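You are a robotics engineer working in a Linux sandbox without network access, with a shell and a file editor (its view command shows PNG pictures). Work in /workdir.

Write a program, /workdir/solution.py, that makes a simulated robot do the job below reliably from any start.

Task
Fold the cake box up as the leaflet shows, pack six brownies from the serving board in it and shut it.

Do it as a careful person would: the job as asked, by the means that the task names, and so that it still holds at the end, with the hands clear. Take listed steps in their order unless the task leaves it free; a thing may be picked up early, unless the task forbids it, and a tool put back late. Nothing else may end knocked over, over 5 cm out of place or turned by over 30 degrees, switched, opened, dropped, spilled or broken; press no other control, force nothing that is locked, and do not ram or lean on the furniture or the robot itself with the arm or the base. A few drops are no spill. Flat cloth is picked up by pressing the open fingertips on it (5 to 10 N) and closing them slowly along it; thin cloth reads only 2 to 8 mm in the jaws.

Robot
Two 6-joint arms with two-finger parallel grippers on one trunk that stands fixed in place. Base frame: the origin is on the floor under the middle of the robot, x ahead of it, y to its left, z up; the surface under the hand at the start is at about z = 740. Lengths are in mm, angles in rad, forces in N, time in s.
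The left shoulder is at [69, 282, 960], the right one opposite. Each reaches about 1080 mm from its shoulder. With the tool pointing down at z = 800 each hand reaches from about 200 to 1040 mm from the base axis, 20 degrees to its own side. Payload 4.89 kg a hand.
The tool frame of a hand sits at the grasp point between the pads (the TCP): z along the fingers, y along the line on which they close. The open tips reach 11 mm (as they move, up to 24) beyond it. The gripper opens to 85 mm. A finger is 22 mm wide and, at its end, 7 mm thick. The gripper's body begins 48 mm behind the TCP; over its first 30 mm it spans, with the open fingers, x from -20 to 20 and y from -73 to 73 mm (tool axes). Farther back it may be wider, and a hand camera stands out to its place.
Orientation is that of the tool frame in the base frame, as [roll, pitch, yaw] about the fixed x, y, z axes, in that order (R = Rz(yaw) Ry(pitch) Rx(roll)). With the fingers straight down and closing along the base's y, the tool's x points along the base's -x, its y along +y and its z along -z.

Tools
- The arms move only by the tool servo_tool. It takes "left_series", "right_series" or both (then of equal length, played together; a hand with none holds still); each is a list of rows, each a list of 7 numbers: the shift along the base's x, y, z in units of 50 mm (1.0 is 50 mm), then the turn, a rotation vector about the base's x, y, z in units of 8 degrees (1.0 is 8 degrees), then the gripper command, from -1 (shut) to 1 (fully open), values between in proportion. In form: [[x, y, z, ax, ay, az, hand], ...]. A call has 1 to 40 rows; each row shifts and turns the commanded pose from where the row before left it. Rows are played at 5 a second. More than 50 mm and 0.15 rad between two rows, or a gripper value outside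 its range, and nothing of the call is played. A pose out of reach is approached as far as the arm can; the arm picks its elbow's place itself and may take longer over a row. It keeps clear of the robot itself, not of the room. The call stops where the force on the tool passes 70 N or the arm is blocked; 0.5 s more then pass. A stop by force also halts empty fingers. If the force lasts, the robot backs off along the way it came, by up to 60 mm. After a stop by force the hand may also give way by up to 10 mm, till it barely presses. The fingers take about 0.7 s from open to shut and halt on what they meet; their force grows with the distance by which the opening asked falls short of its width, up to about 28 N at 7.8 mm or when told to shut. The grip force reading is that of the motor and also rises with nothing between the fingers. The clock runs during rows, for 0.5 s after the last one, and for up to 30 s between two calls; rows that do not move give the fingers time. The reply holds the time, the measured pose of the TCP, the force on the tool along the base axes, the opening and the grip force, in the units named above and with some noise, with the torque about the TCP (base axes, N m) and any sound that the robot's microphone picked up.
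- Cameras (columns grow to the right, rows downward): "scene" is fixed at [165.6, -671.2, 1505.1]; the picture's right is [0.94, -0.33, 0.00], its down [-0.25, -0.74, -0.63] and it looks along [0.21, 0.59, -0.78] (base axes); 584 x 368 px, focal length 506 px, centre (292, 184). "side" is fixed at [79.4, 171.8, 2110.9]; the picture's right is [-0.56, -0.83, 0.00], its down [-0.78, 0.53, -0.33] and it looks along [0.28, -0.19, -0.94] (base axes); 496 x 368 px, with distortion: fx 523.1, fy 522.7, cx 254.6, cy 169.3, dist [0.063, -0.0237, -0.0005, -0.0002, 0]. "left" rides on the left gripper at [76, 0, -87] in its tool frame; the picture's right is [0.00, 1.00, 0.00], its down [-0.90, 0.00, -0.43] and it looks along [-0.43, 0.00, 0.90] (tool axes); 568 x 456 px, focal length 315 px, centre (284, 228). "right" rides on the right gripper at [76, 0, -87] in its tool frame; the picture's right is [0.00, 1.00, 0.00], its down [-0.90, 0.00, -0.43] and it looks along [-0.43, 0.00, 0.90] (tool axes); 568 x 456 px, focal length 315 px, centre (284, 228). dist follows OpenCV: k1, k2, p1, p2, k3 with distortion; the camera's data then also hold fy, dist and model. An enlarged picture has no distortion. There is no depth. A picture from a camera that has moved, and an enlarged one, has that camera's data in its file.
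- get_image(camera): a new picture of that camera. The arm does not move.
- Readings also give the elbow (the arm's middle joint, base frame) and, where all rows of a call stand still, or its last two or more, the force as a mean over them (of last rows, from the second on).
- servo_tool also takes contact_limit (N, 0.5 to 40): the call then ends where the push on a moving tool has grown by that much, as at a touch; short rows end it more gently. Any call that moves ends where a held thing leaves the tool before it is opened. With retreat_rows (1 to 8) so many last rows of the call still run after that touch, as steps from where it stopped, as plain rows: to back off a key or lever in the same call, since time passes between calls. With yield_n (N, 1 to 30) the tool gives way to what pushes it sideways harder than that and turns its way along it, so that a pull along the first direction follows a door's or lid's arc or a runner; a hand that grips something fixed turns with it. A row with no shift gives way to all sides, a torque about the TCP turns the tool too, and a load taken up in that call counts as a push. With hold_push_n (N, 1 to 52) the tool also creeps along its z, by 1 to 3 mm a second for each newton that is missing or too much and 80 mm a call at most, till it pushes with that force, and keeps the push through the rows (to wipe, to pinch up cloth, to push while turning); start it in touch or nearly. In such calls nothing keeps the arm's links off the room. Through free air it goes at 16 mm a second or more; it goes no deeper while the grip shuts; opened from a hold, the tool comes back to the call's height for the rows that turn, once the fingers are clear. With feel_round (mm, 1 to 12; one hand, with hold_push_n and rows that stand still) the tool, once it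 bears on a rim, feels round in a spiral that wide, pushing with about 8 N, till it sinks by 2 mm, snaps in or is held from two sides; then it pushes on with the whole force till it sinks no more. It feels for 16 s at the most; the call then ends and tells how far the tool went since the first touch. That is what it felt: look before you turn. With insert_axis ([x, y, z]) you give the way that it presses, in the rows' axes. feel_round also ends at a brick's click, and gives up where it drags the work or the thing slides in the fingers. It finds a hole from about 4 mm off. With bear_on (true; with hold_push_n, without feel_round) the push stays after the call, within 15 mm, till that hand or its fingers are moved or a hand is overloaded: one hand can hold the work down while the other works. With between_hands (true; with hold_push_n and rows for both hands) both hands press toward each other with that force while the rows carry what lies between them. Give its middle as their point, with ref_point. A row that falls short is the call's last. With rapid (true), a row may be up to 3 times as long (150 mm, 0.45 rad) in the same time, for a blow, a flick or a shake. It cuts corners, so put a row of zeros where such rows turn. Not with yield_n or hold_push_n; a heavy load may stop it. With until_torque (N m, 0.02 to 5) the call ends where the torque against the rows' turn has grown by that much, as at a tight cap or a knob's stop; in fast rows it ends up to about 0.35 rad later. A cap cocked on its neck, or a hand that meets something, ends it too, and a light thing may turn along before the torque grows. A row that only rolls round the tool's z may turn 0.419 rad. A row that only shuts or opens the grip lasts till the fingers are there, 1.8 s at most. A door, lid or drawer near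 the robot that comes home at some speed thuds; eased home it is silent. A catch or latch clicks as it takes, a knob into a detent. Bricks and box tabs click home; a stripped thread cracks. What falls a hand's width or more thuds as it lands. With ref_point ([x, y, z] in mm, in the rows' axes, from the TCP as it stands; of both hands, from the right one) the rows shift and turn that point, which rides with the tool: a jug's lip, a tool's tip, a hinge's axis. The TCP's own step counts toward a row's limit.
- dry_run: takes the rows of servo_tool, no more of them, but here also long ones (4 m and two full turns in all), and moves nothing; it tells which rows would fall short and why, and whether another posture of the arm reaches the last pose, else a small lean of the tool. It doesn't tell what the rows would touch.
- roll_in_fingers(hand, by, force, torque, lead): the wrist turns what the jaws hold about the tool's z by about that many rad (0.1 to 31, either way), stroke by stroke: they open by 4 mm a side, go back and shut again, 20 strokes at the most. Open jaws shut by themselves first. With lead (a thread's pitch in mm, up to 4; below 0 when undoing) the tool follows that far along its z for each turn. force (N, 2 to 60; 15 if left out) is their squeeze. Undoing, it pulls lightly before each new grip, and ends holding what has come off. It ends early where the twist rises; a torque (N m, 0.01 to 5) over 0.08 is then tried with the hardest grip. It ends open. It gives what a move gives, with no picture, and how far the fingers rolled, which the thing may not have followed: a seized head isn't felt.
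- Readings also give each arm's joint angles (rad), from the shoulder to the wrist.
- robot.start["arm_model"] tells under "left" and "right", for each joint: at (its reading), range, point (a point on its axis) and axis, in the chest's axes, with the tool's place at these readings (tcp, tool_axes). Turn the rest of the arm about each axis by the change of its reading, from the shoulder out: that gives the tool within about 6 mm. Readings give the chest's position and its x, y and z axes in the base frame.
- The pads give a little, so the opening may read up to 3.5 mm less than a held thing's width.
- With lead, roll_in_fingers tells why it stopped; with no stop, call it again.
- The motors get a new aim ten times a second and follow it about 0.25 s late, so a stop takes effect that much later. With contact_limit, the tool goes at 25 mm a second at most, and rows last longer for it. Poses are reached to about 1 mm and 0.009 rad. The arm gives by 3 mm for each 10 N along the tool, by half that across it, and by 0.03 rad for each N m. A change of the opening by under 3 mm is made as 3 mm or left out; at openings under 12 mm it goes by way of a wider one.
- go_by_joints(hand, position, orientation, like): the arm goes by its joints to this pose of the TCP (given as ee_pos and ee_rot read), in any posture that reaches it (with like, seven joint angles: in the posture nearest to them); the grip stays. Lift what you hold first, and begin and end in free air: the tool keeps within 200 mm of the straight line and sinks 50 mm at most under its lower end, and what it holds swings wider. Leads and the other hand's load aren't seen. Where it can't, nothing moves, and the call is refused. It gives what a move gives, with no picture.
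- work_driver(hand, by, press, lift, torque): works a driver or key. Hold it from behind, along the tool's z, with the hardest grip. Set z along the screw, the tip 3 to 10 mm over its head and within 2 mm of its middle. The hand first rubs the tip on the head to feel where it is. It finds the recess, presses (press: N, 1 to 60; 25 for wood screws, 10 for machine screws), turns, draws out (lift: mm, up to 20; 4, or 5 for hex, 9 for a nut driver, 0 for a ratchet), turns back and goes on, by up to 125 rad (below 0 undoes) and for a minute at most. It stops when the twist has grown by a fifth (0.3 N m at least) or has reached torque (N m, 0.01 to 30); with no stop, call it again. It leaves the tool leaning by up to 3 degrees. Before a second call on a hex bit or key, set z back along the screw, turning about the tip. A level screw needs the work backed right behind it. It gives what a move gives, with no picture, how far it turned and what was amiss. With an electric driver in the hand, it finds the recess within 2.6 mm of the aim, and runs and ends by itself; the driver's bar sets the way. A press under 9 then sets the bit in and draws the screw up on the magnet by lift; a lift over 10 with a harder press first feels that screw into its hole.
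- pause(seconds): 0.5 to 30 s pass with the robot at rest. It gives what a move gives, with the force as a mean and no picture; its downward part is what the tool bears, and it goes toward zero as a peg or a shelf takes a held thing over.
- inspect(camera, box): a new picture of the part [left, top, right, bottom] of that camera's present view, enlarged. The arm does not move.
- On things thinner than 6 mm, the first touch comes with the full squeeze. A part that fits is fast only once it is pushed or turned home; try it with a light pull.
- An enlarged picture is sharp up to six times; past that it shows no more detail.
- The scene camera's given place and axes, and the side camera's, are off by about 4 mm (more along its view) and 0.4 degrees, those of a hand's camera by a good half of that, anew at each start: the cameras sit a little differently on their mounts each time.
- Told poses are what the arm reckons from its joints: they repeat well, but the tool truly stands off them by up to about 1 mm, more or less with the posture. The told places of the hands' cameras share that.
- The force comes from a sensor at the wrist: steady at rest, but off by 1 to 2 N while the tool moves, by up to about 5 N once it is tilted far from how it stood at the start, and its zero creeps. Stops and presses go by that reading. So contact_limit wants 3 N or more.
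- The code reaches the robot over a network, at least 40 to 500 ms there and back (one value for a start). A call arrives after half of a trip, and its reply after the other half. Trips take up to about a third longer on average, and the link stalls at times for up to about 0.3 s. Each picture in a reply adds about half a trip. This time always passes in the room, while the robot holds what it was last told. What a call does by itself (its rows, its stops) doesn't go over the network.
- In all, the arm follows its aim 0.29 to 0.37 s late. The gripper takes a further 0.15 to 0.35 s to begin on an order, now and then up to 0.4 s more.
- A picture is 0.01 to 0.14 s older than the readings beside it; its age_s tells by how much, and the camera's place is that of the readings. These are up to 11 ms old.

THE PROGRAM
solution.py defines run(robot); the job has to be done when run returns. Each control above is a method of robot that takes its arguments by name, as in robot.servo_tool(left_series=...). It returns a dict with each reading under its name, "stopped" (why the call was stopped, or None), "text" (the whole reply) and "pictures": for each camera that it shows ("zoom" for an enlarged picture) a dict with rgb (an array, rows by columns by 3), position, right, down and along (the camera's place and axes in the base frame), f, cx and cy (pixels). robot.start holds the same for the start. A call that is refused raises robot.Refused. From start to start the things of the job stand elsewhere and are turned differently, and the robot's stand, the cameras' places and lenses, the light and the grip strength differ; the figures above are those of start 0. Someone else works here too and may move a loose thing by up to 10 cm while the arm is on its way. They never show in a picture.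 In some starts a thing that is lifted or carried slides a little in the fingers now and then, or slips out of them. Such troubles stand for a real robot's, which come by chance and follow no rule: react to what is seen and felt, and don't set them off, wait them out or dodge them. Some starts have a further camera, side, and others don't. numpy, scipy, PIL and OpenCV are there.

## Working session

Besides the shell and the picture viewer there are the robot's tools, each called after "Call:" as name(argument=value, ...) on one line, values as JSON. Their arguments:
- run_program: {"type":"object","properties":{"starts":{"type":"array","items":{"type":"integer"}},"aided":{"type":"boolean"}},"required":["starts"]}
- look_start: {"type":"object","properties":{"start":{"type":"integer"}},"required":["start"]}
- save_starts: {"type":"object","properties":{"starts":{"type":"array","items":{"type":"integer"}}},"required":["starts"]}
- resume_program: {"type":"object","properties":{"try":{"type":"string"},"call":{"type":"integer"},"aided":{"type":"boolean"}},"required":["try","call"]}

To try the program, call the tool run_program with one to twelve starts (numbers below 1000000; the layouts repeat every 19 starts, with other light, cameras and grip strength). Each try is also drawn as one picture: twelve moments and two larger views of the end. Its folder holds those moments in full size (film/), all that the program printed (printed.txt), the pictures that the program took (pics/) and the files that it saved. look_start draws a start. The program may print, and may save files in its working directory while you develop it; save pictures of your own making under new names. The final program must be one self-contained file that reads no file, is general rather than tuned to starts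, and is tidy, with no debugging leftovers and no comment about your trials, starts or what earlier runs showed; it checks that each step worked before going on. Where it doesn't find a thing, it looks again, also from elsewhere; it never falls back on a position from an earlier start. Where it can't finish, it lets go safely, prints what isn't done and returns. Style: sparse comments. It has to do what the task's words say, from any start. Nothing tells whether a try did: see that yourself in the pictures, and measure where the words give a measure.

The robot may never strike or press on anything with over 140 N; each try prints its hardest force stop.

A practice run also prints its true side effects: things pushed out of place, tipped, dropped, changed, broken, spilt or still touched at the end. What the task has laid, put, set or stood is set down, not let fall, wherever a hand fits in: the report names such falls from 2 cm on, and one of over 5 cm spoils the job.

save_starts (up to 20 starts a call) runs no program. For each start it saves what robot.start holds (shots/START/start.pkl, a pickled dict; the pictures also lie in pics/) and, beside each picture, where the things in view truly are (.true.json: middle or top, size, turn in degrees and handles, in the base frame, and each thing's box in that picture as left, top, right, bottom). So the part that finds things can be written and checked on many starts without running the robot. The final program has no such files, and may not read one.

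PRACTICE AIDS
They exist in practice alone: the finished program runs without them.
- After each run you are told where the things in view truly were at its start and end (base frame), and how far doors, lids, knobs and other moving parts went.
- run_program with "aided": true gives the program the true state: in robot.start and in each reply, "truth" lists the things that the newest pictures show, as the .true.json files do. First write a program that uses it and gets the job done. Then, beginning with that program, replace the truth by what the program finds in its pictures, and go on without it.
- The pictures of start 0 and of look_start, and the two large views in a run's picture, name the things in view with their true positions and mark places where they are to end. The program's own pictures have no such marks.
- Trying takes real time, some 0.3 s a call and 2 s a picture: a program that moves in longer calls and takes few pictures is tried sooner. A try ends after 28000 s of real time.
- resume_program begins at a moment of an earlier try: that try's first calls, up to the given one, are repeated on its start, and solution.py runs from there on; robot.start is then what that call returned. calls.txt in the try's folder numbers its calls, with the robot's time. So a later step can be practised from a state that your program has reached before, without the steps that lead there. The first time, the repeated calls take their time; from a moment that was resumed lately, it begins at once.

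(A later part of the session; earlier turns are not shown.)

```bash
cd /workdir/dev; cat p2.py
```

```text
# ---------------------------------------------------------------- the job


class Job:
    """`front` is the hand at the box's front end, `rear` the one at its lid."""

    SPOTS = [(x, y) for y in (-29, 31) for x in (46, 0, -46)]

    def __init__(self, robot):
        self.robot, readings = robot, dict(robot.start)
        self.hands = [Hand(robot, name, readings) for name in ("left", "right")]
        self.hands[0].other, self.hands[1].other = self.hands[::-1]
        self.front = self.rear = self.box = self.board = None
        self.headroom = 70

    # Looking

    def scene(self):
        return View(self.robot.get_image(camera="scene")["pictures"]["scene"])

    def rest_pose(self, hand):
        """High up and near the hand's shoulder, swung out from the box."""
        shoulder = hand.arm.points[0]
        heading = bearing(self.box.origin - shoulder) + 35 * np.sign(shoulder[1])
        return self.box.pose([*self.box.from_base(shoulder + [*polar(400, heading), 0])[:2], 300])

    def step_aside(self, hand):
        hand.travel(self.rest_pose(hand), self.headroom)

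    def look(self, hand, y, x=-5, height=210, turn=0):
        """A view of a place from above, or aslant where the arm is too short for that."""
        toward = unit([*self.box.from_base(hand.arm.points[0])[:2] - (x, y), 0])
        poses = [self.box.pose([x, y, height] + toward * height * sin(lean), 0, lean, toward, [*polar(1, turn), 0])
                 for lean in (0, 8, 16, 24, 32)]
        hand.travel(max(poses, key=lambda pose: hand.ease([pose])), self.headroom)
        return hand.view()

    def locate(self, hand, edges, y):
        """Find the box anew by some of its edges. Returns the view in which it was found."""
        for x, height in ((-5, 210), (-45, 280), (35, 280)):
            view = self.look(hand, y, x, height)
            frame, _, seen = fit([view], self.box, edges)
            if firmness(edges, seen) < 8:
                frame = search([view, self.scene()], edges, self.box, 130, range(-45, 46, 3))[1]
                frame, _, seen = fit([view], frame, edges)
            if firmness(edges, seen) >= 8:
                self.box = frame
                return view
        raise Stuck("the box is not to be seen")

    def lies_flat(self, view, edges):
        return find_edges(view, self.box, edges, 2)[0].mean() > 0.4

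    def survey(self):
        views = [View(self.robot.start["pictures"][camera]) for camera in ("scene", "left", "right")]
        for turn in (0, 40, -40):
            if turn:
                for hand in self.hands:
                    hand.move((hand.aim[0] + UP * 50, rotation(UP * np.radians(turn)) @ hand.aim[1], 0))
                views = [self.scene()] + [hand.view() for hand in self.hands]
            score, blank = search(views, BLANK, Frame(600, 0, 0), 420, range(0, 360, 3))
            brownies = [found.origin for view in views for found in find_brownies(view, lambda _: BOARD_HEIGHT)]
            if score > 0.3 and brownies:
                break
        else:
            raise Stuck("the blank and the brownies are not to be seen")
        side = -np.sign(blank.from_base(np.median(brownies, 0))[0])
        self.box = Frame(*blank.origin[:2], blank.heading, side)
        self.front, self.rear = self.hands if side > 0 else self.hands[::-1]

        views = []
        for hand in self.hands:
            hand.travel(self.rest_pose(hand), 300)
        for hand, y in ((self.rear, 110), (self.front, 30)):
            self.step_aside(hand.other)
            views += self.calibrate(hand, y)
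        self.find_board(views)

    def calibrate(self, hand, y):
        """Find how the hand's camera really sits, from views of the blank with the wrist turned."""
        for _ in range(3):
            views = [self.locate(hand, BLANK, y)]
            views += [self.look(hand, y, turn=turn) for turn in (45, -45)]
            frame, error, _ = fit(views, self.box, BLANK, calibrate=True)
            if sum(firmness(BLANK, find_edges(view, frame, BLANK, 2)[0]) >= 8 for view in views) >= 2:
                self.box, hand.camera_error = frame, error
                return views
        raise Stuck("the views of the blank do not agree")

    def find_board(self, views):
        """The frame of the row of brownies."""
        places = []
        for extra in (None, (-90, -60), (-90, 80), (-20, 0)):
            if extra:
                views = [self.look(self.front, extra[1], extra[0], 280)]
            for view in views:
                for found in find_brownies(view, lambda _: BOARD_HEIGHT):
                    if all(np.linalg.norm(found.origin - place) > 30 for place in places):
                        places.append(found.origin)
            lines = [Frame(*a[:2], bearing(b - a)) for a in places for b in places if a is not b]
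            row = max(([p for p in places if abs(line.from_base(p)[0]) < 15] for line in lines), key=len, default=[])
            if len(row) >= 6:
                break
        if len(row) < 4:
            raise Stuck("the serving board is not to be seen")
        middle = np.mean(row, 0)
        heading = bearing(np.linalg.svd(row - middle)[2][0])
        self.board = Frame(*middle[:2], self.box.heading + wrap(heading - self.box.heading, 180), self.box.side)

    # Holding and bending

    def holding(self, x, y, toward, lean=33, level=CARD):
        """The closed fingers on the card, leaning out of the other hand's way."""
        return self.box.pose([x, y, level], 0, lean, toward, np.cross(toward, UP) * np.sign(toward[1]))

    def hold(self, hand, pose, force):
        hand.travel(raised(pose, 55))
        if hand.move(raised(pose, 9), step=5, contact_limit=5) or not hand.touch(raised(pose, -6)):
            hand.let_go()
            return False
        hand.press(force)
        return True

    def hold_and_locate(self, hand, edges, x, y, toward, force):
        """Pin the box down, then have the other hand see where it lies."""
        for _ in range(3):
            self.step_aside(hand.other)
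            before, held = self.box, self.hold(hand, self.holding(x, y, toward), force)
            self.locate(hand.other, edges, -70 if hand is self.rear else 130)
            if held and np.linalg.norm(self.box.to_base([x, y, 0]) - before.to_base([x, y, 0])) < 12:
                return
            hand.let_go()
        raise Stuck("the box could not be held down")

    def beside(self, hinge, out, camera=NEAR, level=0):
        """Poses by (r, z) that put the narrow side of the closed fingers at r out from a hinge."""
        return lambda r, z: self.box.pose(hinge + out * (r + FINGER) + UP * (z + level), camera=camera)

    def camera_side(self, hand, *places):
        """The side, front or back, on which the camera suits the arm better when the hand is turned across."""
        return max((BACK, -BACK), key=lambda camera: hand.ease([self.box.pose(p, camera=camera) for p in places]))

    def fold_panel(self, hand, hinge, out, width, tail, times=1, camera=NEAR):
        """Raise a flat panel by friction on its edge, then bend it on through the points of `tail`."""
        at = self.beside(hinge, out, camera)
        hand.travel(at(width + 6, 5))
        idle = hand.force()
        on_table = hand.touch(at(width + 6, -5))
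        if on_table:
            at = self.beside(hinge, out, camera, hand.tip()[2] - TABLE)
        low = 0.3 if on_table else -5
        # The first stroke slips off, but leaves the edge high enough for the second.
        hand.move(at(width + 6, low), at(width, low), at(width - 10, low - 0.3),
                  *(at(width * cos(a) - 11, width * sin(a)) for a in (6, 12, 18, 24)),
                  at(width + 6, 0.45 * width), at(width + 6, 0.6), step=3.5)
        hand.move(at(width + 1, 0.5), at(width - 7, 0), *self.arc(at, width, range(12, 61, 6)),
                  at(0, 0.68 * width), step=3)
        risen = (hand.force() - idle) @ self.box.axes @ out > 2
        for _ in range(times if risen else 0):
            hand.move(*(at(*point) for point in tail), step=4, rest=2)
            hand.move(*(at(*point) for point in tail[::-1]), at(14, 0.7 * width), step=8)
        hand.move(at(25, 0.75 * width), at(25, 70), step=10)
        return risen

    @staticmethod
    def arc(at, width, angles):
        return [at(width * cos(a) - 7 * min(1, (90 - a) / 50), width * (sin(a) - 0.1) - 1.5) for a in angles]

    # The steps

    def fold_side(self, s):
        edges = np.r_[FRONT, SLOTS, LID, BACK_WALL, side_outline(-1)]

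        def roles(end):
            """The working hand, the middle of the hinge for it, and the place and lean of the other hand."""
            return (self.rear if end > 0 else self.front, NEAR * SIDE_HINGE * s + BACK * 15 * end,
                    (-42 * s, -30 * end, -BACK * 0.9 * end - NEAR * 0.3 * s))

        def ease(hand, hinge, hold):
            at = self.beside(hinge, NEAR * s)
            return hand.ease([at(SIDE_WIDTH + 6, 70), at(SIDE_WIDTH + 6, 0), at(-28, 10)], self.holding(*hold))

        hand, hinge, hold = max(map(roles, (-1, 1)), key=lambda plan: ease(*plan))
        self.hold_and_locate(hand.other, edges, *hold, 50)
        for _ in range(3):
            risen = self.fold_panel(hand, hinge, NEAR * s, SIDE_WIDTH,
                                    [(-10, 27), (-21, 26), (-27, 19), (-28, 10)], 4)
            view = self.locate(hand, edges, -70 if hand is self.front else 130)
            if risen and not self.lies_flat(view, side_outline(s)):
                hand.other.let_go()
                return
        raise Stuck("a side did not come up")

    def work_place(self):
        """A place beside the board, with room for a finger between, where both arms work at ease."""
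        front, rear = self.front, self.rear

        def ease(box):
            corners = [box.pose([x, -105, z]) for x, z in ((135, 70), (135, 10), (-135, 10))]
            return min(0.55, front.ease([*corners, box.pose([0, -105, 48], 84, -50)], self.rest_pose(rear)),
                       rear.ease([box.pose([-135, 105, 70]), box.pose([0, 335, 0]),
                                  *(box.pose([0, 312, z], 0, 35) for z in (40, 150))], self.rest_pose(front)))

        reach = (-10, -190) if self.box.side > 0 else (0, -50)
        return max((self.board.shifted(BOARD_WIDTH / 2 + 36 + SIDE_HINGE + SIDE_WIDTH, y)
                    for y in np.linspace(*reach, 10)), key=ease)

    def slide_blank(self):
        """Take the blank by its raised side and draw it to the work place."""
        goal, grip = self.work_place(), [SIDE_HINGE, 0, 16]
        edges = np.r_[FRONT, SLOTS, LID, side_outline(-1)]
        hand, camera = max(((hand, camera) for hand in self.hands for camera in (-BACK, BACK)), key=lambda plan: plan[0].ease(
            [frame.pose(grip, camera=plan[1]) for frame in (self.box, goal)], self.rest_pose(plan[0].other)))
        self.step_aside(hand.other)
        for _ in range(4):
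            self.locate(hand, edges, 30)
            turn, shift = wrap(goal.heading - self.box.heading), goal.origin - self.box.origin
            if abs(turn) < 2 and np.linalg.norm(shift) < 6:
                return
            frames = [self.box]
            for k in np.linspace(0, 1, 9):
                frame = Frame(*(self.box.origin + k * shift)[:2], self.box.heading + k * turn, goal.side)
                gap = self.board.from_base(frame.to_base(BLANK[:, :3]))[:, 0].min() - BOARD_WIDTH / 2
                origin = frame.origin + self.board.axes[:, 0] * max(0, 15 - gap)
                frames.append(Frame(*origin[:2], frame.heading, goal.side))
            hand.travel(self.box.pose([SIDE_HINGE + 3, 0, 60], 40, camera=camera))
            if not hand.move(self.box.pose(np.add(grip, NEAR * 3), 40, camera=camera), step=5, contact_limit=5):
                hand.move(self.box.pose(grip, camera=camera), step=1, rest=4)
                hand.move(*(frame.pose(grip, camera=camera) for frame in frames), step=8, rest=2)
                hand.move(hand.offset(0, 24), rest=3)
                self.box = goal
            hand.move(hand.offset(UP * 50), step=15)
        raise Stuck("the blank could not be drawn clear of the board")

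    def fold_sides(self):
        self.fold_side(1)
        self.slide_blank()
        self.fold_side(-1)

    def fold_ear(self, hand, s, end):
        """Sweep a finger round the ear's hinge, from outside the wall to well inside it."""
        way = [(135, 92), (125, 104)]
        for a in (*range(-10, 160, 20), 160):
            along, across = np.array([-sin(a), cos(a)]), np.array([cos(a), sin(a)])
            way.append(EAR_HINGE + 28 * along + (1.5 + np.abs(across) @ [FINGER, 8]) * across)
        back = [point for point in way[::-1] if point[1] < EAR_HINGE + 16][:5]

        def at(point, z=12):
            return self.box.pose([s * point[0], end * point[1], z])

        hand.travel(at(way[0]))
        hand.move(*map(at, way), step=6)
        hand.move(*map(at, back), at(back[-1], 70), step=10)
        if end < 0:
            # The ear has drawn its side outward; the side has to stand upright for the front wall.
            at = self.beside(NEAR * SIDE_HINGE * s - BACK * 50, NEAR * s)
            hand.travel(at(24, 27))
            hand.move(at(-2, 27), at(15, 27), at(15, 70), step=6)

    def ear_is_out(self, view, s, end):
        """Card shows in the corner over which the unfolded ear stands, or no fluted edge where it is to be."""
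        corner = self.box.patch(s * np.arange(90, 105, 2), end * np.arange(102, 121, 2), 0)
        ear = self.box.shifted(s * SIDE_HINGE, end * EAR_HINGE, -8.5 * s * end * self.box.side)
        light = np.log(view.sample(view.rgb, ear.patch(-s * np.arange(6, 31), end * np.arange(-1, 8), 39)).sum(2))
        flutes = np.median(np.abs(light[:, 6:] + light[:, :-6] - 2 * light[:, 3:-3]), 1).max()
        return (view.sample(view.card_map(), corner) > 0.6).mean() > 0.3 or flutes < 0.09

    def fold_ears(self):
        for hand, end, edges, wall, y, force in ((self.rear, 1, LID, BACK_WALL, -45, 25),
                                                 (self.front, -1, np.r_[FRONT, SLOTS], FRONT_WALL, 50, 40)):
            self.hold_and_locate(hand.other, edges, 0, y, -BACK * end, force)
            out = (-end, end)
            for _ in range(3):
                for s in out:
                    self.fold_ear(hand, s, end)
                view = self.locate(hand, np.r_[edges, wall], 130 if end > 0 else -70)
                out = [s for s in out if self.ear_is_out(view, s, end)]
                if not out:
                    break
            else:
                raise Stuck("an ear did not turn in")
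            if hand is self.rear:
                self.front.let_go()

    def at_front(self, u, z, lean=0, opening=0):
        """The fingertips at u out from the front wall's hinge."""
        return self.box.pose([0, FRONT_HINGE - u, z], opening, lean)

    def crease_front(self):
        """Bend the crease at the wall's top far over, then lift the front wall by the inner wall."""
        hand, pinch = self.front, self.at_front
        camera = self.camera_side(hand, [0, -190, 0], [0, -110, 20])
        for _ in range(3):
            at = self.beside(BACK * FRONT_HINGE, -BACK, camera)
            hand.travel(at(90, 5))
            if hand.touch(at(90, -5)):
                at = self.beside(BACK * FRONT_HINGE, -BACK, camera, hand.tip()[2] - TABLE)
            hand.move(at(90, 0.3), at(76, 0), *(at(*polar(76 - 0.15 * a, a)) for a in range(5, 41, 5)),
                      at(92, 48), at(90, 1), step=4)
            # The finger rises briskly, so that it is not the inner wall's own crease that gives.
            hand.move(at(83, 1), at(80, 4), at(76, 14), at(70, 24), at(63, 31), at(47, 37), at(32, 34),
                      at(20, 27), at(14, 22), step=4, rest=1)
            hand.move(at(32, 32), at(80, 28), at(90, 70), step=8)
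            hand.move(pinch(46, 70, 0, 64), pinch(46, 13, 0, 64), rest=2)
            hand.move(pinch(40, 13), step=1.5, rest=4)
            if hand.read("gripper_width") > 1.5:
                break
            hand.move(pinch(40, 70))
        else:
            raise Stuck("the front wall did not come up")
        hand.move(*(pinch(*polar(WALL, a) + (0, 1.5) + polar(12, 90 + a / 2), a / 2) for a in range(10, 61, 10)),
                  step=4, rest=2)
        hand.move(pinch(29, 40, 15), step=4)
        hand.move(pinch(29, 40, 15, 50), rest=3)
        hand.move(pinch(25, 100, 0, 64), step=15)

    def roll_front(self):
        """One finger raises the front wall, the other rolls the inner wall over the ears till its tabs click in."""
        hand = self.front

        def jaws(inner, outer):
            return self.box.jaws(*((FRONT_HINGE - u, z) for u, z in (inner, outer)))

        def from_outside(outer, opening=84, slant=130):
            return jaws(outer + polar(opening, slant), outer)

        def from_inside(lean, opening):
            outer = (0, 41) + polar(26, lean - 90)
            return jaws(outer - polar(opening, lean), outer)

        self.crease_front()
        hand.clicks = 0
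        for attempt in range(3):
            hand.move(from_outside((85, 60), 84, 145), rest=3)
            hand.move(*map(from_outside, ((48, 9), (30, 11), (18, 19), (-2, 27))), step=5)
            for inner, outer in (((-32, 47), 24), ((-31, 37), 21), ((-28, 27), 19)):
                hand.move(jaws(inner, (-1.5, outer)), step=3, rest=3)
            # Closing aslant lifts the tabs over the floor; they spring into their slots as the jaws open.
            lean = 19 + 3 * attempt
            hand.move(from_inside(8, 31), step=1, rest=3)
            for opening in (30, 25, 20, 15, 10):
                hand.move(from_inside(lean, opening), step=1, rest=3)
            hand.move(from_inside(lean, 24), self.at_front(-3.5, 19, 0, 30), step=1, rest=3)
            hand.move(self.at_front(-3.5, 70, 0, 30), step=15)
            hand.move(self.at_front(-5, 70), rest=4)
            hand.move(self.at_front(-5, 30), step=3, contact_limit=20)
            hand.move(self.at_front(-5, 90), step=15)
            if hand.clicks >= 2:
                self.rear.let_go()
                return
        raise Stuck("the tabs did not click into their slots")

    def fold_back_wall(self):
        """Hold the back wall down and tip the tray up against it."""
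        hand = self.front
        self.hold_and_locate(self.rear, RIM, 0, 110, BACK, 30)

        def place(angle, gap=-4):
            y, z = (BACK_HINGE, 1.5) + polar(174.6 + gap, 180 - angle) + polar(24, 90 - angle)
            return [0, y - FINGER, z]

        camera = self.camera_side(hand, *map(place, (0, 45, 90)))

        def at(*where):
            return self.box.pose(place(*where), camera=camera)

        hand.travel(at(0, 12))
        idle = hand.force()
        hand.move(*map(at, range(0, 91, 5)), step=8)
        bent = np.linalg.norm(hand.force() - idle) > 2
        hand.move(*map(at, range(80, 39, -10)), at(40, 25), step=8)
        hand.move(self.box.pose([0, -60, 220], camera=camera))
        self.rear.let_go(step=2)
        self.rear.move(self.rear.offset(UP * 10), step=2)
        self.rear.move(self.rear.offset(self.box.axes @ [0, 60, 120]), step=15)
        self.headroom = 170
        if not bent:
            raise Stuck("the back wall was not folded")

    def fold_lid(self):
        """Press the lid back on the table, which tips the tray up, and fold its wings and flap."""
        front, rear = self.front, self.rear

        def on_lid(angle):
            return self.box.pose([0, *(BACK_HINGE, 7) + polar(78, angle)], 0, 33, -BACK)

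        self.step_aside(rear)
        front.move(self.box.pose([0, 100, 160], 0, 33, -BACK), on_lid(50))
        front.move(*map(on_lid, (35, 25, 15, 5)), step=5)
        if not front.touch(front.offset(UP * -17)):
            raise Stuck("the lid could not be held down")
        front.press(50)
        wing = [(-8, 21), (-17, 20), (-23, 15), (-26, 9), (-28, -1)]
        panels = [(wing_outline(s), NEAR * WING_HINGE * s + BACK * 220, NEAR * s, WING_WIDTH, wing) for s in (-1, 1)]
        panels.append((FLAP, BACK * FLAP_HINGE, BACK, FLAP_WIDTH, [(-1, 20)]))
        self.locate(rear, LID, 290)
        for edges, hinge, out, width, tail in panels:
            camera = self.camera_side(rear, hinge + out * 50, hinge) if edges is FLAP else NEAR
            if not any(self.fold_panel(rear, hinge, out, width, tail, 1, camera) for _ in range(3)):
                raise Stuck("a wing or the flap did not come up")
        self.step_aside(rear)
        front.let_go(step=4)
        front.move(*map(on_lid, (25, 35, 45)), self.box.pose([0, 90, 130], 0, 33, -BACK), step=6)
        # The lid may outweigh the tray and leave it tipped up.
        front.move(self.box.pose([0, 40, 130]))
        front.move(self.box.pose([0, 40, CARD + 3]), step=5, contact_limit=4)
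        front.move(self.box.pose([0, 40, 130]), step=20)

    def floor(self, point):
        """The level of what lies under a point."""
        if (np.abs(self.box.from_base(point)[:2]) < SIDE_HINGE).all():
            return CARD
        on_board = (np.abs(self.board.from_base(point)[:2]) < (BOARD_WIDTH / 2, BOARD_LENGTH / 2)).all()
        return BOARD_HEIGHT if on_board else 0

    def pack_one(self, brownie, spot):
        def at(place, z, opening, lean):
            """The hand square to a brownie's place, with the fingers closing about along the box."""
            heading = self.box.heading + wrap(place.heading - self.box.heading, 90)
            return Frame(*place.origin[:2], heading, self.box.side).pose(
                [-5 * sin(lean), 0, z + FINGER * sin(lean)], opening, lean, NEAR)

        def ease(hand, lean):
            poses = [at(brownie, 90, 52, lean), at(brownie, 10, 52, lean), at(goal, 70, 46, lean)]
            return hand.ease(poses, self.rest_pose(hand.other)) - lean / 100

        goal = self.box.shifted(*spot)
        hand, lean = max(((hand, lean) for hand in (self.front, self.rear) for lean in (0, 16)), key=lambda plan: ease(*plan))
        self.step_aside(hand.other)
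        over = at(brownie, 90, 52, lean)
        inward = unit((hand.arm.points[0] - over[0]) * (1, 1, 0))
        hand.travel((over[0] + inward * 80 + UP * 80, *over[1:]), self.headroom)
        hand.move(over, rest=2)
        seen = [b for b in find_brownies(hand.view(), self.floor) if np.linalg.norm(b.origin - brownie.origin) < 30]
        if not seen:
            return hand
        brownie, level = seen[0], self.floor(seen[0].origin)
        hand.move(at(brownie, level + 35, 52, lean))
        if hand.move(at(brownie, level + 5, 52, lean), step=5, contact_limit=4):
            hand.move(hand.offset(UP * 40))
            return hand
        # Cake dents easily: close in small steps, and only till the fingers bear on it.
        hand.move(*(at(brownie, level + 5, opening, lean) for opening in (46, 42, 38, 34.5)), rest=4)
        while hand.read("grasp_force") < 0.6 and hand.aim[2] > 26:
            hand.move(hand.offset(0, hand.aim[2] - 3.1), rest=4)
        opening = hand.aim[2]
        x, y, _ = self.box.from_base(brownie.origin)
        way = [brownie] + ([self.box.shifted(np.sign(x) * 140, spot[1])] if y > 60 else []) + [goal]
        hand.move(*(at(place, 53, opening, lean) for place in way), step=20, rest=1)
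        hand.move(at(goal, CARD + 5.3, opening, lean), step=3, rest=2, contact_limit=4)
        hand.move(hand.offset(0, 46), rest=3)
        hand.move(hand.offset(UP * 60), step=20)
        return hand

    def loose_brownies(self, view):
        """The brownies in a view that are neither on a spot in the box nor among other people's things."""
        def loose(place):
            x, y, _ = self.board.from_base(place)
            gaps = np.linalg.norm(self.box.from_base(place)[:2] - np.array(self.SPOTS), axis=1)
            return abs(y) < BOARD_LENGTH / 2 + 110 and x > -130 and gaps.min() > 9

        return [brownie for brownie in find_brownies(view, self.floor) if loose(brownie.origin)]

    def seek_brownies(self):
        middle = self.box.from_base(self.board.origin)[1]
        for x, y in ((-135, middle), (-135, middle - 150), (-135, middle + 150), (30, -150), (130, 50), (30, 200)):
            hand = max((self.front, self.rear),
                       key=lambda hand: hand.ease([self.box.pose([x, y, 170])], self.rest_pose(hand.other)))
            self.step_aside(hand.other)
            found = self.loose_brownies(self.look(hand, y, x))
            if found:
                return found
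        raise Stuck("no more brownies are to be seen")

    def pack(self):
        hand, waiting = self.front, []
        for _ in range(14):
            view = self.locate(hand, RIM, 0)
            free = [spot for spot in self.SPOTS if not self.filled(view, spot)]
            if not free:
                return
            strays = [brownie for brownie in self.loose_brownies(view) if self.floor(brownie.origin) == CARD]
            waiting = waiting or strays or self.seek_brownies()
            waiting.sort(key=lambda brownie: self.box.from_base(brownie.origin)[1])
            hand = self.pack_one(strays[0] if strays else waiting.pop(0), free[0])
        raise Stuck("not all brownies could be packed")

    def filled(self, view, spot):
        top = self.box.patch(*np.add.outer(spot, np.arange(-12, 13, 3)), CARD + BROWNIE_HEIGHT)
        return view.sample(view.brownie_map().astype(np.float32), top).mean() > 0.5

    def tuck_in(self):
        """The rear hand swings the lid over and backs the box up; the front hand steers the flap in."""
        front, rear = self.front, self.rear
        back_hinge, lid_hinge = np.array([BACK_HINGE, 1.5]), np.array([BACK_HINGE, 1.5 + WALL])

        def on_lid(angle, along, off):
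            return lid_hinge + polar(along, angle) + polar(off, angle - 90)

        def finger(tip, opening=0, lean=35):
            """One fingertip's inner corner at `tip`, the other on the side to which the hand leans."""
            return self.box.pose([0, *tip + np.sign(lean) * polar(opening / 2, -lean)], opening, lean)

        def on_corner(gap, flap, squeeze=0, off=0):
            """One finger on the lid, which stands `gap` open, the other on the flap, bent by `flap`."""
            hinge = on_lid(180 - gap, LID_LENGTH, off)
            return self.box.jaws(on_lid(180 - gap, LID_LENGTH - 30, off + 1.5),
                                 hinge + polar(18, 180 - gap + flap) + polar(1.5 - squeeze, 90 - gap + flap))

        self.step_aside(rear)
        if not self.hold(front, self.holding(0, -77, -BACK, 42, 46), 25):
            raise Stuck("the box could not be held by its front wall")
        rear.move(finger((312, 150)), finger((312, 40)))
        rear.move(*(finger(back_hinge + polar(185, a) + (8 * a / 90, 0)) for a in range(10, 91, 4)), step=12)
        rear.move(*(finger(on_lid(a, 190 - a / 2, 8)) for a in range(94, 123, 4)), step=8)
        rear.move(*(finger(on_lid(a, along, off), opening) for a, along, off, opening in (
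            (128, 120, 7, 20), (134, 105, 6, 45), (140, 88, 4, 70), (146, 72, 3, 82), (149, 60, 2, 82))), step=5)
        front.move(*(front.offset(self.box.axes @ shift) for shift in ((0, 0, 30), (0, -30, 38), (0, -60, 86))), step=8)
        front.move(front.aim, rest=2)
        front.aim = (*front.measured(), 0)
        # The rear hand's second finger now stands behind the back wall and keeps the box in place.
        rear.move(self.box.jaws(on_lid(156, 60, 1.5), (95, 25)), self.box.jaws(on_lid(158, 60, 1.5), (87, 25)), step=3)
        front.move(on_corner(22, 35, 0, 50), on_corner(22, 35, 0, 10), rest=2)
        front.move(on_corner(21, 35), on_corner(20, 50), step=3)
        for pose in ((19, 75, 2), (18, 103, 5), (13, 103, 5), (9, 103, 5)):
            front.move(on_corner(*pose), step=2, rest=2)
        front.move(finger(on_lid(171, 133, 1.5), 60, -5), step=3, rest=2)
        front.move(finger(on_lid(180, 133, -0.5), 60, -5), step=2, rest=2)
        front.move(front.offset(UP * 42), step=4)
        rear.move(self.box.jaws(on_lid(158, 60, 1.5), (100, 25)), step=6)
        rear.move(rear.offset(UP * 80), step=6)
        self.step_aside(rear)

    def is_shut(self):
        """No brownie shows from above, and from behind the lid is seen to end short of the front wall."""
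        view = self.look(self.front, 0)
        if any(self.filled(view, spot) for spot in self.SPOTS):
            return False
        self.step_aside(self.front)
        self.rear.travel(self.box.pose([-40, 150, 110], 0, 35), self.headroom)
        view = self.rear.view()
        self.step_aside(self.rear)
        lines = self.box.patch(np.arange(-70, 71, 4), np.arange(-92, -65), 43)
        profile = np.median(np.log(view.sample(view.rgb, lines)), 1)
        return np.abs(profile[3:] - profile[:-3]).max() > 0.18

    def shut(self):
        for _ in range(3):
            self.tuck_in()
            if self.is_shut():
                return
            self.locate(self.front, RIM, 0)
        raise Stuck("the lid did not stay shut")

    def steps(self):
        return [("finding the things", self.survey), ("the sides", self.fold_sides), ("the ears", self.fold_ears),
                ("the front wall", self.roll_front), ("the back wall", self.fold_back_wall),
                ("the lid's wings and flap", self.fold_lid), ("packing", self.pack), ("shutting", self.shut)]


def run(robot):
    job = Job(robot)
    steps = job.steps()
    for done, (_, step) in enumerate(steps):
        try:
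            step()
        except (Stuck, robot.Refused) as trouble:
            for hand in job.hands:
                with suppress(Stuck, robot.Refused):
                    hand.withdraw()
            print(f"Stopped, as {trouble}. Not done: {', '.join(name for name, _ in steps[done:])}.")
            return
    print("The box is folded, packed with six brownies and shut.")
```

```bash
cd /workdir/dev; cat dbg.py; echo ------; cat mk.py; echo -----; cat x_tr.py; echo -----; cat x_roll.py; echo -----; cat x_exp.py; echo ----; cat m3.py; echo ----; cat mock2.py; echo ---; cat smoke.py; cat mont.py; ls ../runs | tail -30; ls ..
```

```text
# ---- harness
np.set_printoptions(precision=1,suppress=True,linewidth=220)
import builtins
LOGF=open('log.txt','w')
def print(*a):
    builtins.print(*a,file=LOGF,flush=True)
    if VERBOSE or str(a[0])[:4] in('FAIL','LAST'): builtins.print(*a)
VERBOSE=False
SH={'left':'L','right':'R','side':'s','front':'f','back':'b','ear':'e','wall':'w','top':'top','inner':'in','lid':'lid','wing':'wg','flap':'flap'}
class Spy:
    def __init__(s,robot,n): s.r=robot; s.n=n; s.start=dict(robot.start); s.Refused=robot.Refused; s.T={}; s.now={}; s.br=[]; s.note(robot.start); s.maxf=0
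    def note(s,r):
        t=r.get('truth')
        if t:
            s.now={o['name']:o for o in t}; s.T.update(s.now); s.br=[o for o in t if o['name']=='brownie']
        s.last=r; s.t=r.get('time',s.__dict__.get('t',0))
    def __getattr__(s,k):
        def f(**a):
            r=getattr(s.r,k)(**a); s.n+=1; s.note(r)
            if r.get('stopped') and 'as much as was asked' not in r['stopped']: print('  STOP',s.n,r['stopped'][:110])
            for h in re.findall(r'heard:.*',r.get('text','')): print('  ',s.n,h[:60])
            return r
        return f
    def angles(s): return ' '.join('%s=%.0f'%(''.join(SH[w] for w in k[9:].split()),v['now']) for k,v in sorted(s.now.items()) if 'now' in v and 'cake' in k and abs(v['now'])>.5)
    def err(s,F):
        b=s.T.get('cake box')
        if not b: return ''
        c=np.array([*b['centre'][:2],740.]); d=F.from_base(c)[:2]+[0,86.6*(cos(b['tilt'])-1)]
        return '%s %.1f'%(d,wrap(b['yaw']+90-F.heading))
def after(cls,name,fn):
    old=getattr(cls,name)
    def new(self,*a,**k):
        r=old(self,*a,**k); fn(self,r,*a); return r
    setattr(cls,name,new)
after(Job,'locate',lambda j,r,h,e,y:print('  loc',j.robot.n,h.name[0],j.robot.err(j.box),'f%.0f'%firmness(e,find_edges(r,j.box,e,2)[0]),j.robot.angles()))
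after(Job,'calibrate',lambda j,r,h,y:print('  cal',h.name[0],h.camera_error[:3],np.degrees(h.camera_error[3:])*10,j.robot.err(j.box)))
after(Job,'fold_panel',lambda j,r,*a:print('  panel',j.robot.n,r,j.robot.angles()))
after(Job,'fold_ear',lambda j,r,*a:print('  ear',j.robot.n,j.robot.angles()))
def fr(F): return (round(float(F.origin[0]),2),round(float(F.origin[1]),2),round(float(F.heading),2),int(F.side))
def state(j): return dict(box=fr(j.box),board=fr(j.board),headroom=j.headroom,err=[np.round(h.camera_error,5).tolist() for h in j.hands],aim=[[np.round(h.aim[0],2).tolist(),np.round(Rotation.from_matrix(h.aim[1]).as_rotvec(),5).tolist(),round(float(h.aim[2]),1)] for h in j.hands])
def run(robot):
    import traceback,json
    spy=Spy(robot,RESUME['call'] if RESUME else 0)
    if RESUME: spy.start.update(spy.pause(seconds=0.5)); spy.start['arm_model']=RESUME['arm']
    j=Job(spy)
    if RESUME:
        j.box,j.board,j.headroom=Frame(*RESUME['box']),Frame(*RESUME['board']),RESUME['headroom']
        j.front,j.rear=j.hands if j.box.side>0 else j.hands[::-1]
        for h,e in zip(j.hands,RESUME['err']): h.camera_error=np.array(e)
        for h,a in zip(j.hands,RESUME['aim'] or []): h.aim=(np.array(a[0]),rotation(a[1]),a[2])
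    S={}
    try:
        for k,(name,step) in enumerate(j.steps()):
            if FIRST<=k<=LAST:
                step(); print('LAST' if k==LAST else 'DONE',k,name,'call',spy.n,'t%.0f'%spy.t,spy.angles()); S[k+1]=dict(state(j),call=spy.n,arm=spy.start['arm_model'])
    except Exception as e:
        print('FAIL',repr(e),'call',spy.n,spy.angles(),[(f.name,f.lineno) for f in traceback.extract_tb(e.__traceback__) if f.name not in('new','run')])
    json.dump(S,open('state.json','w'))
------
"""mk.py last [run first] [extra.py]: build solution.py with harness"""
import sys,json,glob
a=sys.argv[1:]; at=[int(x[1:]) for x in a if x[0]=='@']; a=[x for x in a if x[0]!='@']; extra=[x for x in a if x.endswith('.py')]; a=[x for x in a if x not in extra]
last=int(a[0]); R=None; first=0
if len(a)>1:
    d=glob.glob("/workdir/runs/%03d_start%s"%(int(a[1].split(":")[0]),(a[1].split(":")+["*"])[1]))[0]; first=int(a[2]); R=json.load(open(glob.glob(d+'/**/state.json',recursive=True)[0]))[a[2]]; print(d.split('/')[-1],'call',R['call'])
if at: R['call']=at[0]; R['aim']=None
src=''.join(open('/workdir/dev/'+f).read() for f in ['p1.py','p2.py','dbg.py']+extra)+'\nFIRST,LAST,RESUME=%r,%r,%r\n'%(first,last,R)
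compile(src,'s','exec'); open('/workdir/solution.py','w').write(src)
-----

def _tr(h,r,*a):
    import sys
    f=sys._getframe(2)
    if f.f_code.co_name in TRACE:
        j=f.f_locals['self']; q=j.box.from_base(h.tip()); F=h.read('contact_force')@j.box.axes
        print('   ',h.robot.n,h.name[0],q,'w%.1f g%.1f'%(h.read('gripper_width'),h.read('grasp_force')),np.round(F),h.robot.angles())
after(Hand,'move',_tr)
-----
TRACE=['roll_front','crease_front','pack_one','tuck_in']
_e=Job.ear_is_out
def _eo(s,view,sg,end):
    corner = s.box.patch(sg * np.arange(90, 105, 2), end * np.arange(102, 121, 2), 0)
    lines = s.box.shifted(sg * SIDE_HINGE, end * EAR_HINGE, -8.5 * sg * end * s.box.side).patch(-sg * np.arange(6, 31), end * np.arange(-1, 8), 39)
    light = np.log(view.sample(view.rgb, lines).sum(2))
    flutes = np.median(np.abs(light[:, 6:] + light[:, :-6] - 2 * light[:, 3:-3]), 1).max()
    print('  earcheck',sg,end,'%.2f %.2f'%((view.sample(view.card_map(), corner) > 0.6).mean(),flutes))
    return _e(s,view,sg,end)
Job.ear_is_out=_eo
_h=Job.hold_and_locate
def _hl(s,hand,edges,*a):
    _h(s,hand,edges,*a)
    if len(a)==4 and a[3] in(25,40):
        for sg in(1,-1): s.ear_is_out(s._view,sg,-1 if hand is s.rear else 1)
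Job.hold_and_locate=_hl
after(Job,'locate',lambda j,r,*a:setattr(j,'_view',r))
after(Hand,'view',lambda h,r,*a:setattr(Job,'_last',r))
def _shut(s,r):
    lines = s.box.patch(np.arange(-70, 71, 4), np.arange(-92, -65), 43)
    profile = np.median(np.log(s._last.sample(s._last.rgb, lines)), 1)
    print('  shut?',r,'%.2f'%np.abs(profile[3:] - profile[:-3]).max())
after(Job,'is_shut',_shut)
_lf=Job.lies_flat
def _lf2(s,view,edges):
    print('  flat? %.2f'%find_edges(view, s.box, edges, 2)[0].mean()); return _lf(s,view,edges)
Job.lies_flat=_lf2
_n=Spy.note
def _note(s,r):
    old=s.__dict__.get('allb'); _n(s,r)
    b=s.now.get('cake box')
    if b and r.get('truth'):
        c=np.array(b['centre'][:2])
        if old is not None and np.linalg.norm(c-old)>12: print('  boxmove',s.n,old,c)
        s.allb=c
    for line in r.get('text','').split('\n'):
        if 'someone' in line.lower() or 'slip' in line.lower(): print('  TEXT',s.n,line[:150])
Spy.note=_note
-----
TRACE=['roll_front','cf']; VERBOSE=True
def cf(self):
    hand, pinch = self.front, self.at_front
    def jaws(inner, outer):
        return self.box.jaws(*((FRONT_HINGE - u, z) for u, z in (inner, outer)))
    def from_outside(outer, opening=84, slant=130):
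        return jaws(outer + polar(opening, slant), outer)
    way=lambda *P:[pinch(u,z,-22) for u,z in P]
    hand.move(*way((60,80),(52,22)))
    hand.move(*way((22,30),(7,36),(5,43)), step=3, rest=1)
    for p in ((-2,48),(-4,45),(-5,41),(-6,37),(-6.5,33),(-6.5,29)):
        hand.move(*way(p), step=1.5, rest=2)
    hand.move(*way((-3,50),(30,80)), step=6)
    hand.move(pinch(25,100,0,64), step=15)
Job.crease_front=cf
def _tr2(s): return ' '.join(w for w in _a(s).split() if w.split('=')[0] in('fw','inw','wtop','Lfe'))
_a=Spy.angles; Spy.angles=_tr2

_rf=Job.roll_front
_mv=Hand.move
ATTEMPTS=1
----
from mock2 import *
import mock2
for n in eval(sys.argv[1]):
    for Y in eval(sys.argv[2]):
        J=trial(n,Y); best={}
        for m,g,h,w in LOG:
            if m<0.25 or g<7:
                k=w.split('/')[0].split(':')[0][:9]+':'+w.split('/')[-1]+h; o=best.get(k,(9,999)); best[k]=(min(o[0],m),min(o[1],g))
        print(n,'Y%.0f'%J.board.from_base(J.box.origin)[1],'; '.join('%s%s%s'%(k,' m%.2f'%v[0] if v[0]<.25 else '',' g%.0f'%v[1] if v[1]<7 else '') for k,v in sorted(best.items(),key=lambda kv:min(kv[1][0],kv[1][1]/100))[:4]),flush=True)
----
"""kinematic mock: python mock2.py starts Ys"""
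import sys,pickle,traceback,numpy as np
exec(open('/workdir/dev/p1.py').read()+open('/workdir/dev/p2.py').read())
sys.path.insert(0,'/workdir/dev'); from top import truth
A=np.array
class Mock:
    class Refused(Exception): pass
    def __init__(s,n):
        s.start=pickle.load(open(f'/workdir/shots/{n}/start.pkl','rb')); s.T=truth(n); s.rows=0; s.calls=0
        s.arm={h:Arm(s.start['arm_model'][h],s.start['chest position']) for h in ('left','right')}
        s.q={h:A(s.start[h+'_joint angles'])[Arm.JOINTS] for h in s.arm}; s.g={h:85 for h in s.arm}
        s.P={h:(A(s.start[h+'_ee_pos']),Rotation.from_euler('xyz',s.start[h+'_ee_rot']).as_matrix()) for h in s.arm}; s.k=0
    def rep(s):
        r={'stopped':None,'text':'heard: click, click'}; s.calls+=1
        for h in s.arm:
            r[h+'_ee_pos']=s.P[h][0]; r[h+'_ee_rot']=Rotation.from_matrix(s.P[h][1]).as_euler('xyz'); r[h+'_gripper_width']=s.g[h]+2; r[h+'_grasp_force']=2
            r[h+'_joint angles']=np.insert(s.q[h],2,0); r[h+'_mean force']=[0,0,0]
        return r
    def servo_tool(s,**k):
        for h in s.arm:
            for r in k.get(h+'_series',[]):
                assert np.linalg.norm(r[:3])<=1.0001 and np.linalg.norm(r[3:6])*8<8.6
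                s.P[h]=(s.P[h][0]+A(r[:3])*50,Rotation.from_rotvec(np.radians(8)*A(r[3:6])).as_matrix()@s.P[h][1]); s.g[h]=(r[6]+1)*42.5
                s.q[h],e=s.arm[h].inverse(s.q[h],s.P[h]); s.rows+=1
            if 'hold_push_n' in k and h+'_series' in k: s.deep=h
        return s.rep()
    def pause(s,**k): return s.rep()
LOG=[]
def where():
    return '/'.join('%s:%d'%(f.name,f.lineno-OFF) for f in traceback.extract_stack() if f.filename=='<string>' and f.name not in('move','travel','<module>','<genexpr>'))
OFF=open('/workdir/dev/p1.py').read().count('\n')
_move=Hand.move
def move(self,*poses,step=40,rest=0,**o):
    path=self.path(poses,40); ob=self.other.arm.capsules(self.other.joints(),self.other.aim[2]); P=list(self.postures(path)); m=min(p[0] for p in P); g=min(clearance(p[1],ob) for p in P); LOG.append((m,g,self.name[0],where()))
    R=self.robot; q=self.joints()
    for p in path: q,_=self.arm.inverse(q,p)
    R.q[self.name]=q; R.P[self.name]=path[-1][:2]; R.g[self.name]=path[-1][2]; self.aim=path[-1]; self.readings.update(R.rep()); self.clicks+=2
    R.rows+=len(self.path(poses,step))+rest
    return False
Hand.move=move
def touch(self,pose): self.move(raised(pose,5)); return True
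Hand.touch=touch
Hand.force=lambda s:np.zeros(3)
Hand.view=lambda s:None
class MJ(Job):
    def survey(s):
        b=s.robot.T['cake box']; s.br=[Frame(*o['centre'][:2],o['yaw']) for o in s.robot.T.values() if o['name']=='brownie']
        blank=Frame(*b['centre'][:2],b['yaw']+90); row=A([f.origin for f in s.br])
        side=-np.sign(blank.from_base(row.mean(0))[0]); s.box=Frame(*blank.origin[:2],blank.heading,side)
        s.front,s.rear=s.hands if side>0 else s.hands[::-1]
        middle=row.mean(0); heading=bearing(np.linalg.svd(row-middle)[2][0])
        s.board=Frame(*middle[:2],s.box.heading+wrap(heading-s.box.heading,180),side)
        if getattr(s,'jit',None) is not None: s.box=s.box.shifted(*s.jit)
        s.mock_calibrate()
    def mock_calibrate(s):
        for hand in s.hands: hand.travel(s.rest_pose(hand),300)
        for hand,y in ((s.rear,110),(s.front,30)):
            s.step_aside(hand.other)
            for t in (0,45,-45): s.look(hand,y,turn=t)
    def locate(s,hand,edges,y): return s.look(hand,y)
    def lies_flat(s,v,e): return len(e)<45 and e[0,2]>40
    def ear_is_out(s,*a): return False
    def filled(s,*a): return False
    def is_shut(s):
        s.look(s.front,0); s.step_aside(s.front); s.rear.travel(s.box.pose([-40, 150, 110], 0, 35), s.headroom); s.step_aside(s.rear); return True
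    def fold_panel(s,*a,**k):
        f=[np.zeros(3),s.box.axes@a[2]*5]; Hand.force=lambda h:f.pop(0); r=Job.fold_panel(s,*a,**k); return r
    def fold_back_wall(s):
        f=[np.zeros(3),UP*5]; Hand.force=lambda h:f.pop(0); Job.fold_back_wall(s)
    def pack(s):
        global find_brownies
        hand=s.front; s.locate(hand,RIM,0); s.loose_brownies=lambda v:[1]; s.seek_brownies()
        for b,spot in zip(sorted(s.br,key=lambda b:s.box.from_base(b.origin)[1]),s.SPOTS):
            find_brownies=lambda *a:[b]; hand=s.pack_one(b,spot); s.locate(hand,RIM,0)
def trial(n,Y,first=0,last=9,jit=None):
    LOG.clear(); R=Mock(n); J=MJ(R); J.Y=Y; J.jit=jit
    for k,(name,step) in enumerate(J.steps()):
        if k<=last: step()
    return J
if __name__=='__main__':
    for n in eval(sys.argv[1]):
        for Y in eval(sys.argv[2]):
            J=trial(n,Y); a=min(LOG,key=lambda l:l[0]); b=min(LOG,key=lambda l:l[1])
            print(n,Y,'side %d hd %.0f'%(J.box.side,J.box.heading),'m %.2f %s %s'%(a[0],*a[2:]),'| g %.0f %s %s'%b[1:],J.robot.rows,J.robot.calls,flush=True)
---
"""run solution.py against a dummy robot that replays the start; catches typos early"""
import pickle,runpy,os,json,numpy as np
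os.chdir('/tmp')
class R:
    class Refused(Exception): pass
    def __init__(s):
        s.start=pickle.load(open('/workdir/shots/0/start.pkl','rb')); s.n=0
        s.start['truth']=[dict(name='cake box',centre=[374,-56,742],yaw=175,tilt=0)]
    def __getattr__(s,k):
        def f(**a):
            s.n+=1
            if s.n>12: raise s.Refused('smoke end')
            return dict(s.start,stopped=None,text='')
        return f
runpy.run_path('/workdir/solution.py')['run'](R()); print('smoke ok')
import sys,cv2,numpy as np,glob,os
# usage: mont.py out cols width files...
out=sys.argv[1]; cols=int(sys.argv[2]); W=int(sys.argv[3]); fs=sys.argv[4:]
ims=[]
for f in fs:
    im=cv2.imread(f); h=int(W*0.75); s=min(W/im.shape[1],h/im.shape[0])
    im=cv2.resize(im,None,fx=s,fy=s,interpolation=cv2.INTER_AREA if s<1 else cv2.INTER_CUBIC)
    c=np.zeros((h,W,3),np.uint8); c[:im.shape[0],:im.shape[1]]=im[:h,:W]
    cv2.putText(c,os.path.basename(f)[:-4],(3,14),0,0.5,(0,255,255),1); ims.append(c)
while len(ims)%cols: ims.append(ims[0]*0)
cv2.imwrite(out,np.vstack([np.hstack(ims[i:i+cols]) for i in range(0,len(ims),cols)]))
059_start8
059_start9
060_start0
061_start0
062_start9
063_start0
063_start1
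063_start2
063_start3
063_start4
063_start5
064_start0
064_start1
064_start2
064_start3
065_start3
066_start3
067_start3
068_start23
068_start24
068_start25
068_start26
068_start27
068_start28
069_start25
070_start25
071_start25
072_start25
073_start25
074_start25
dev
pics
runs
shots
solution.py
start0
```

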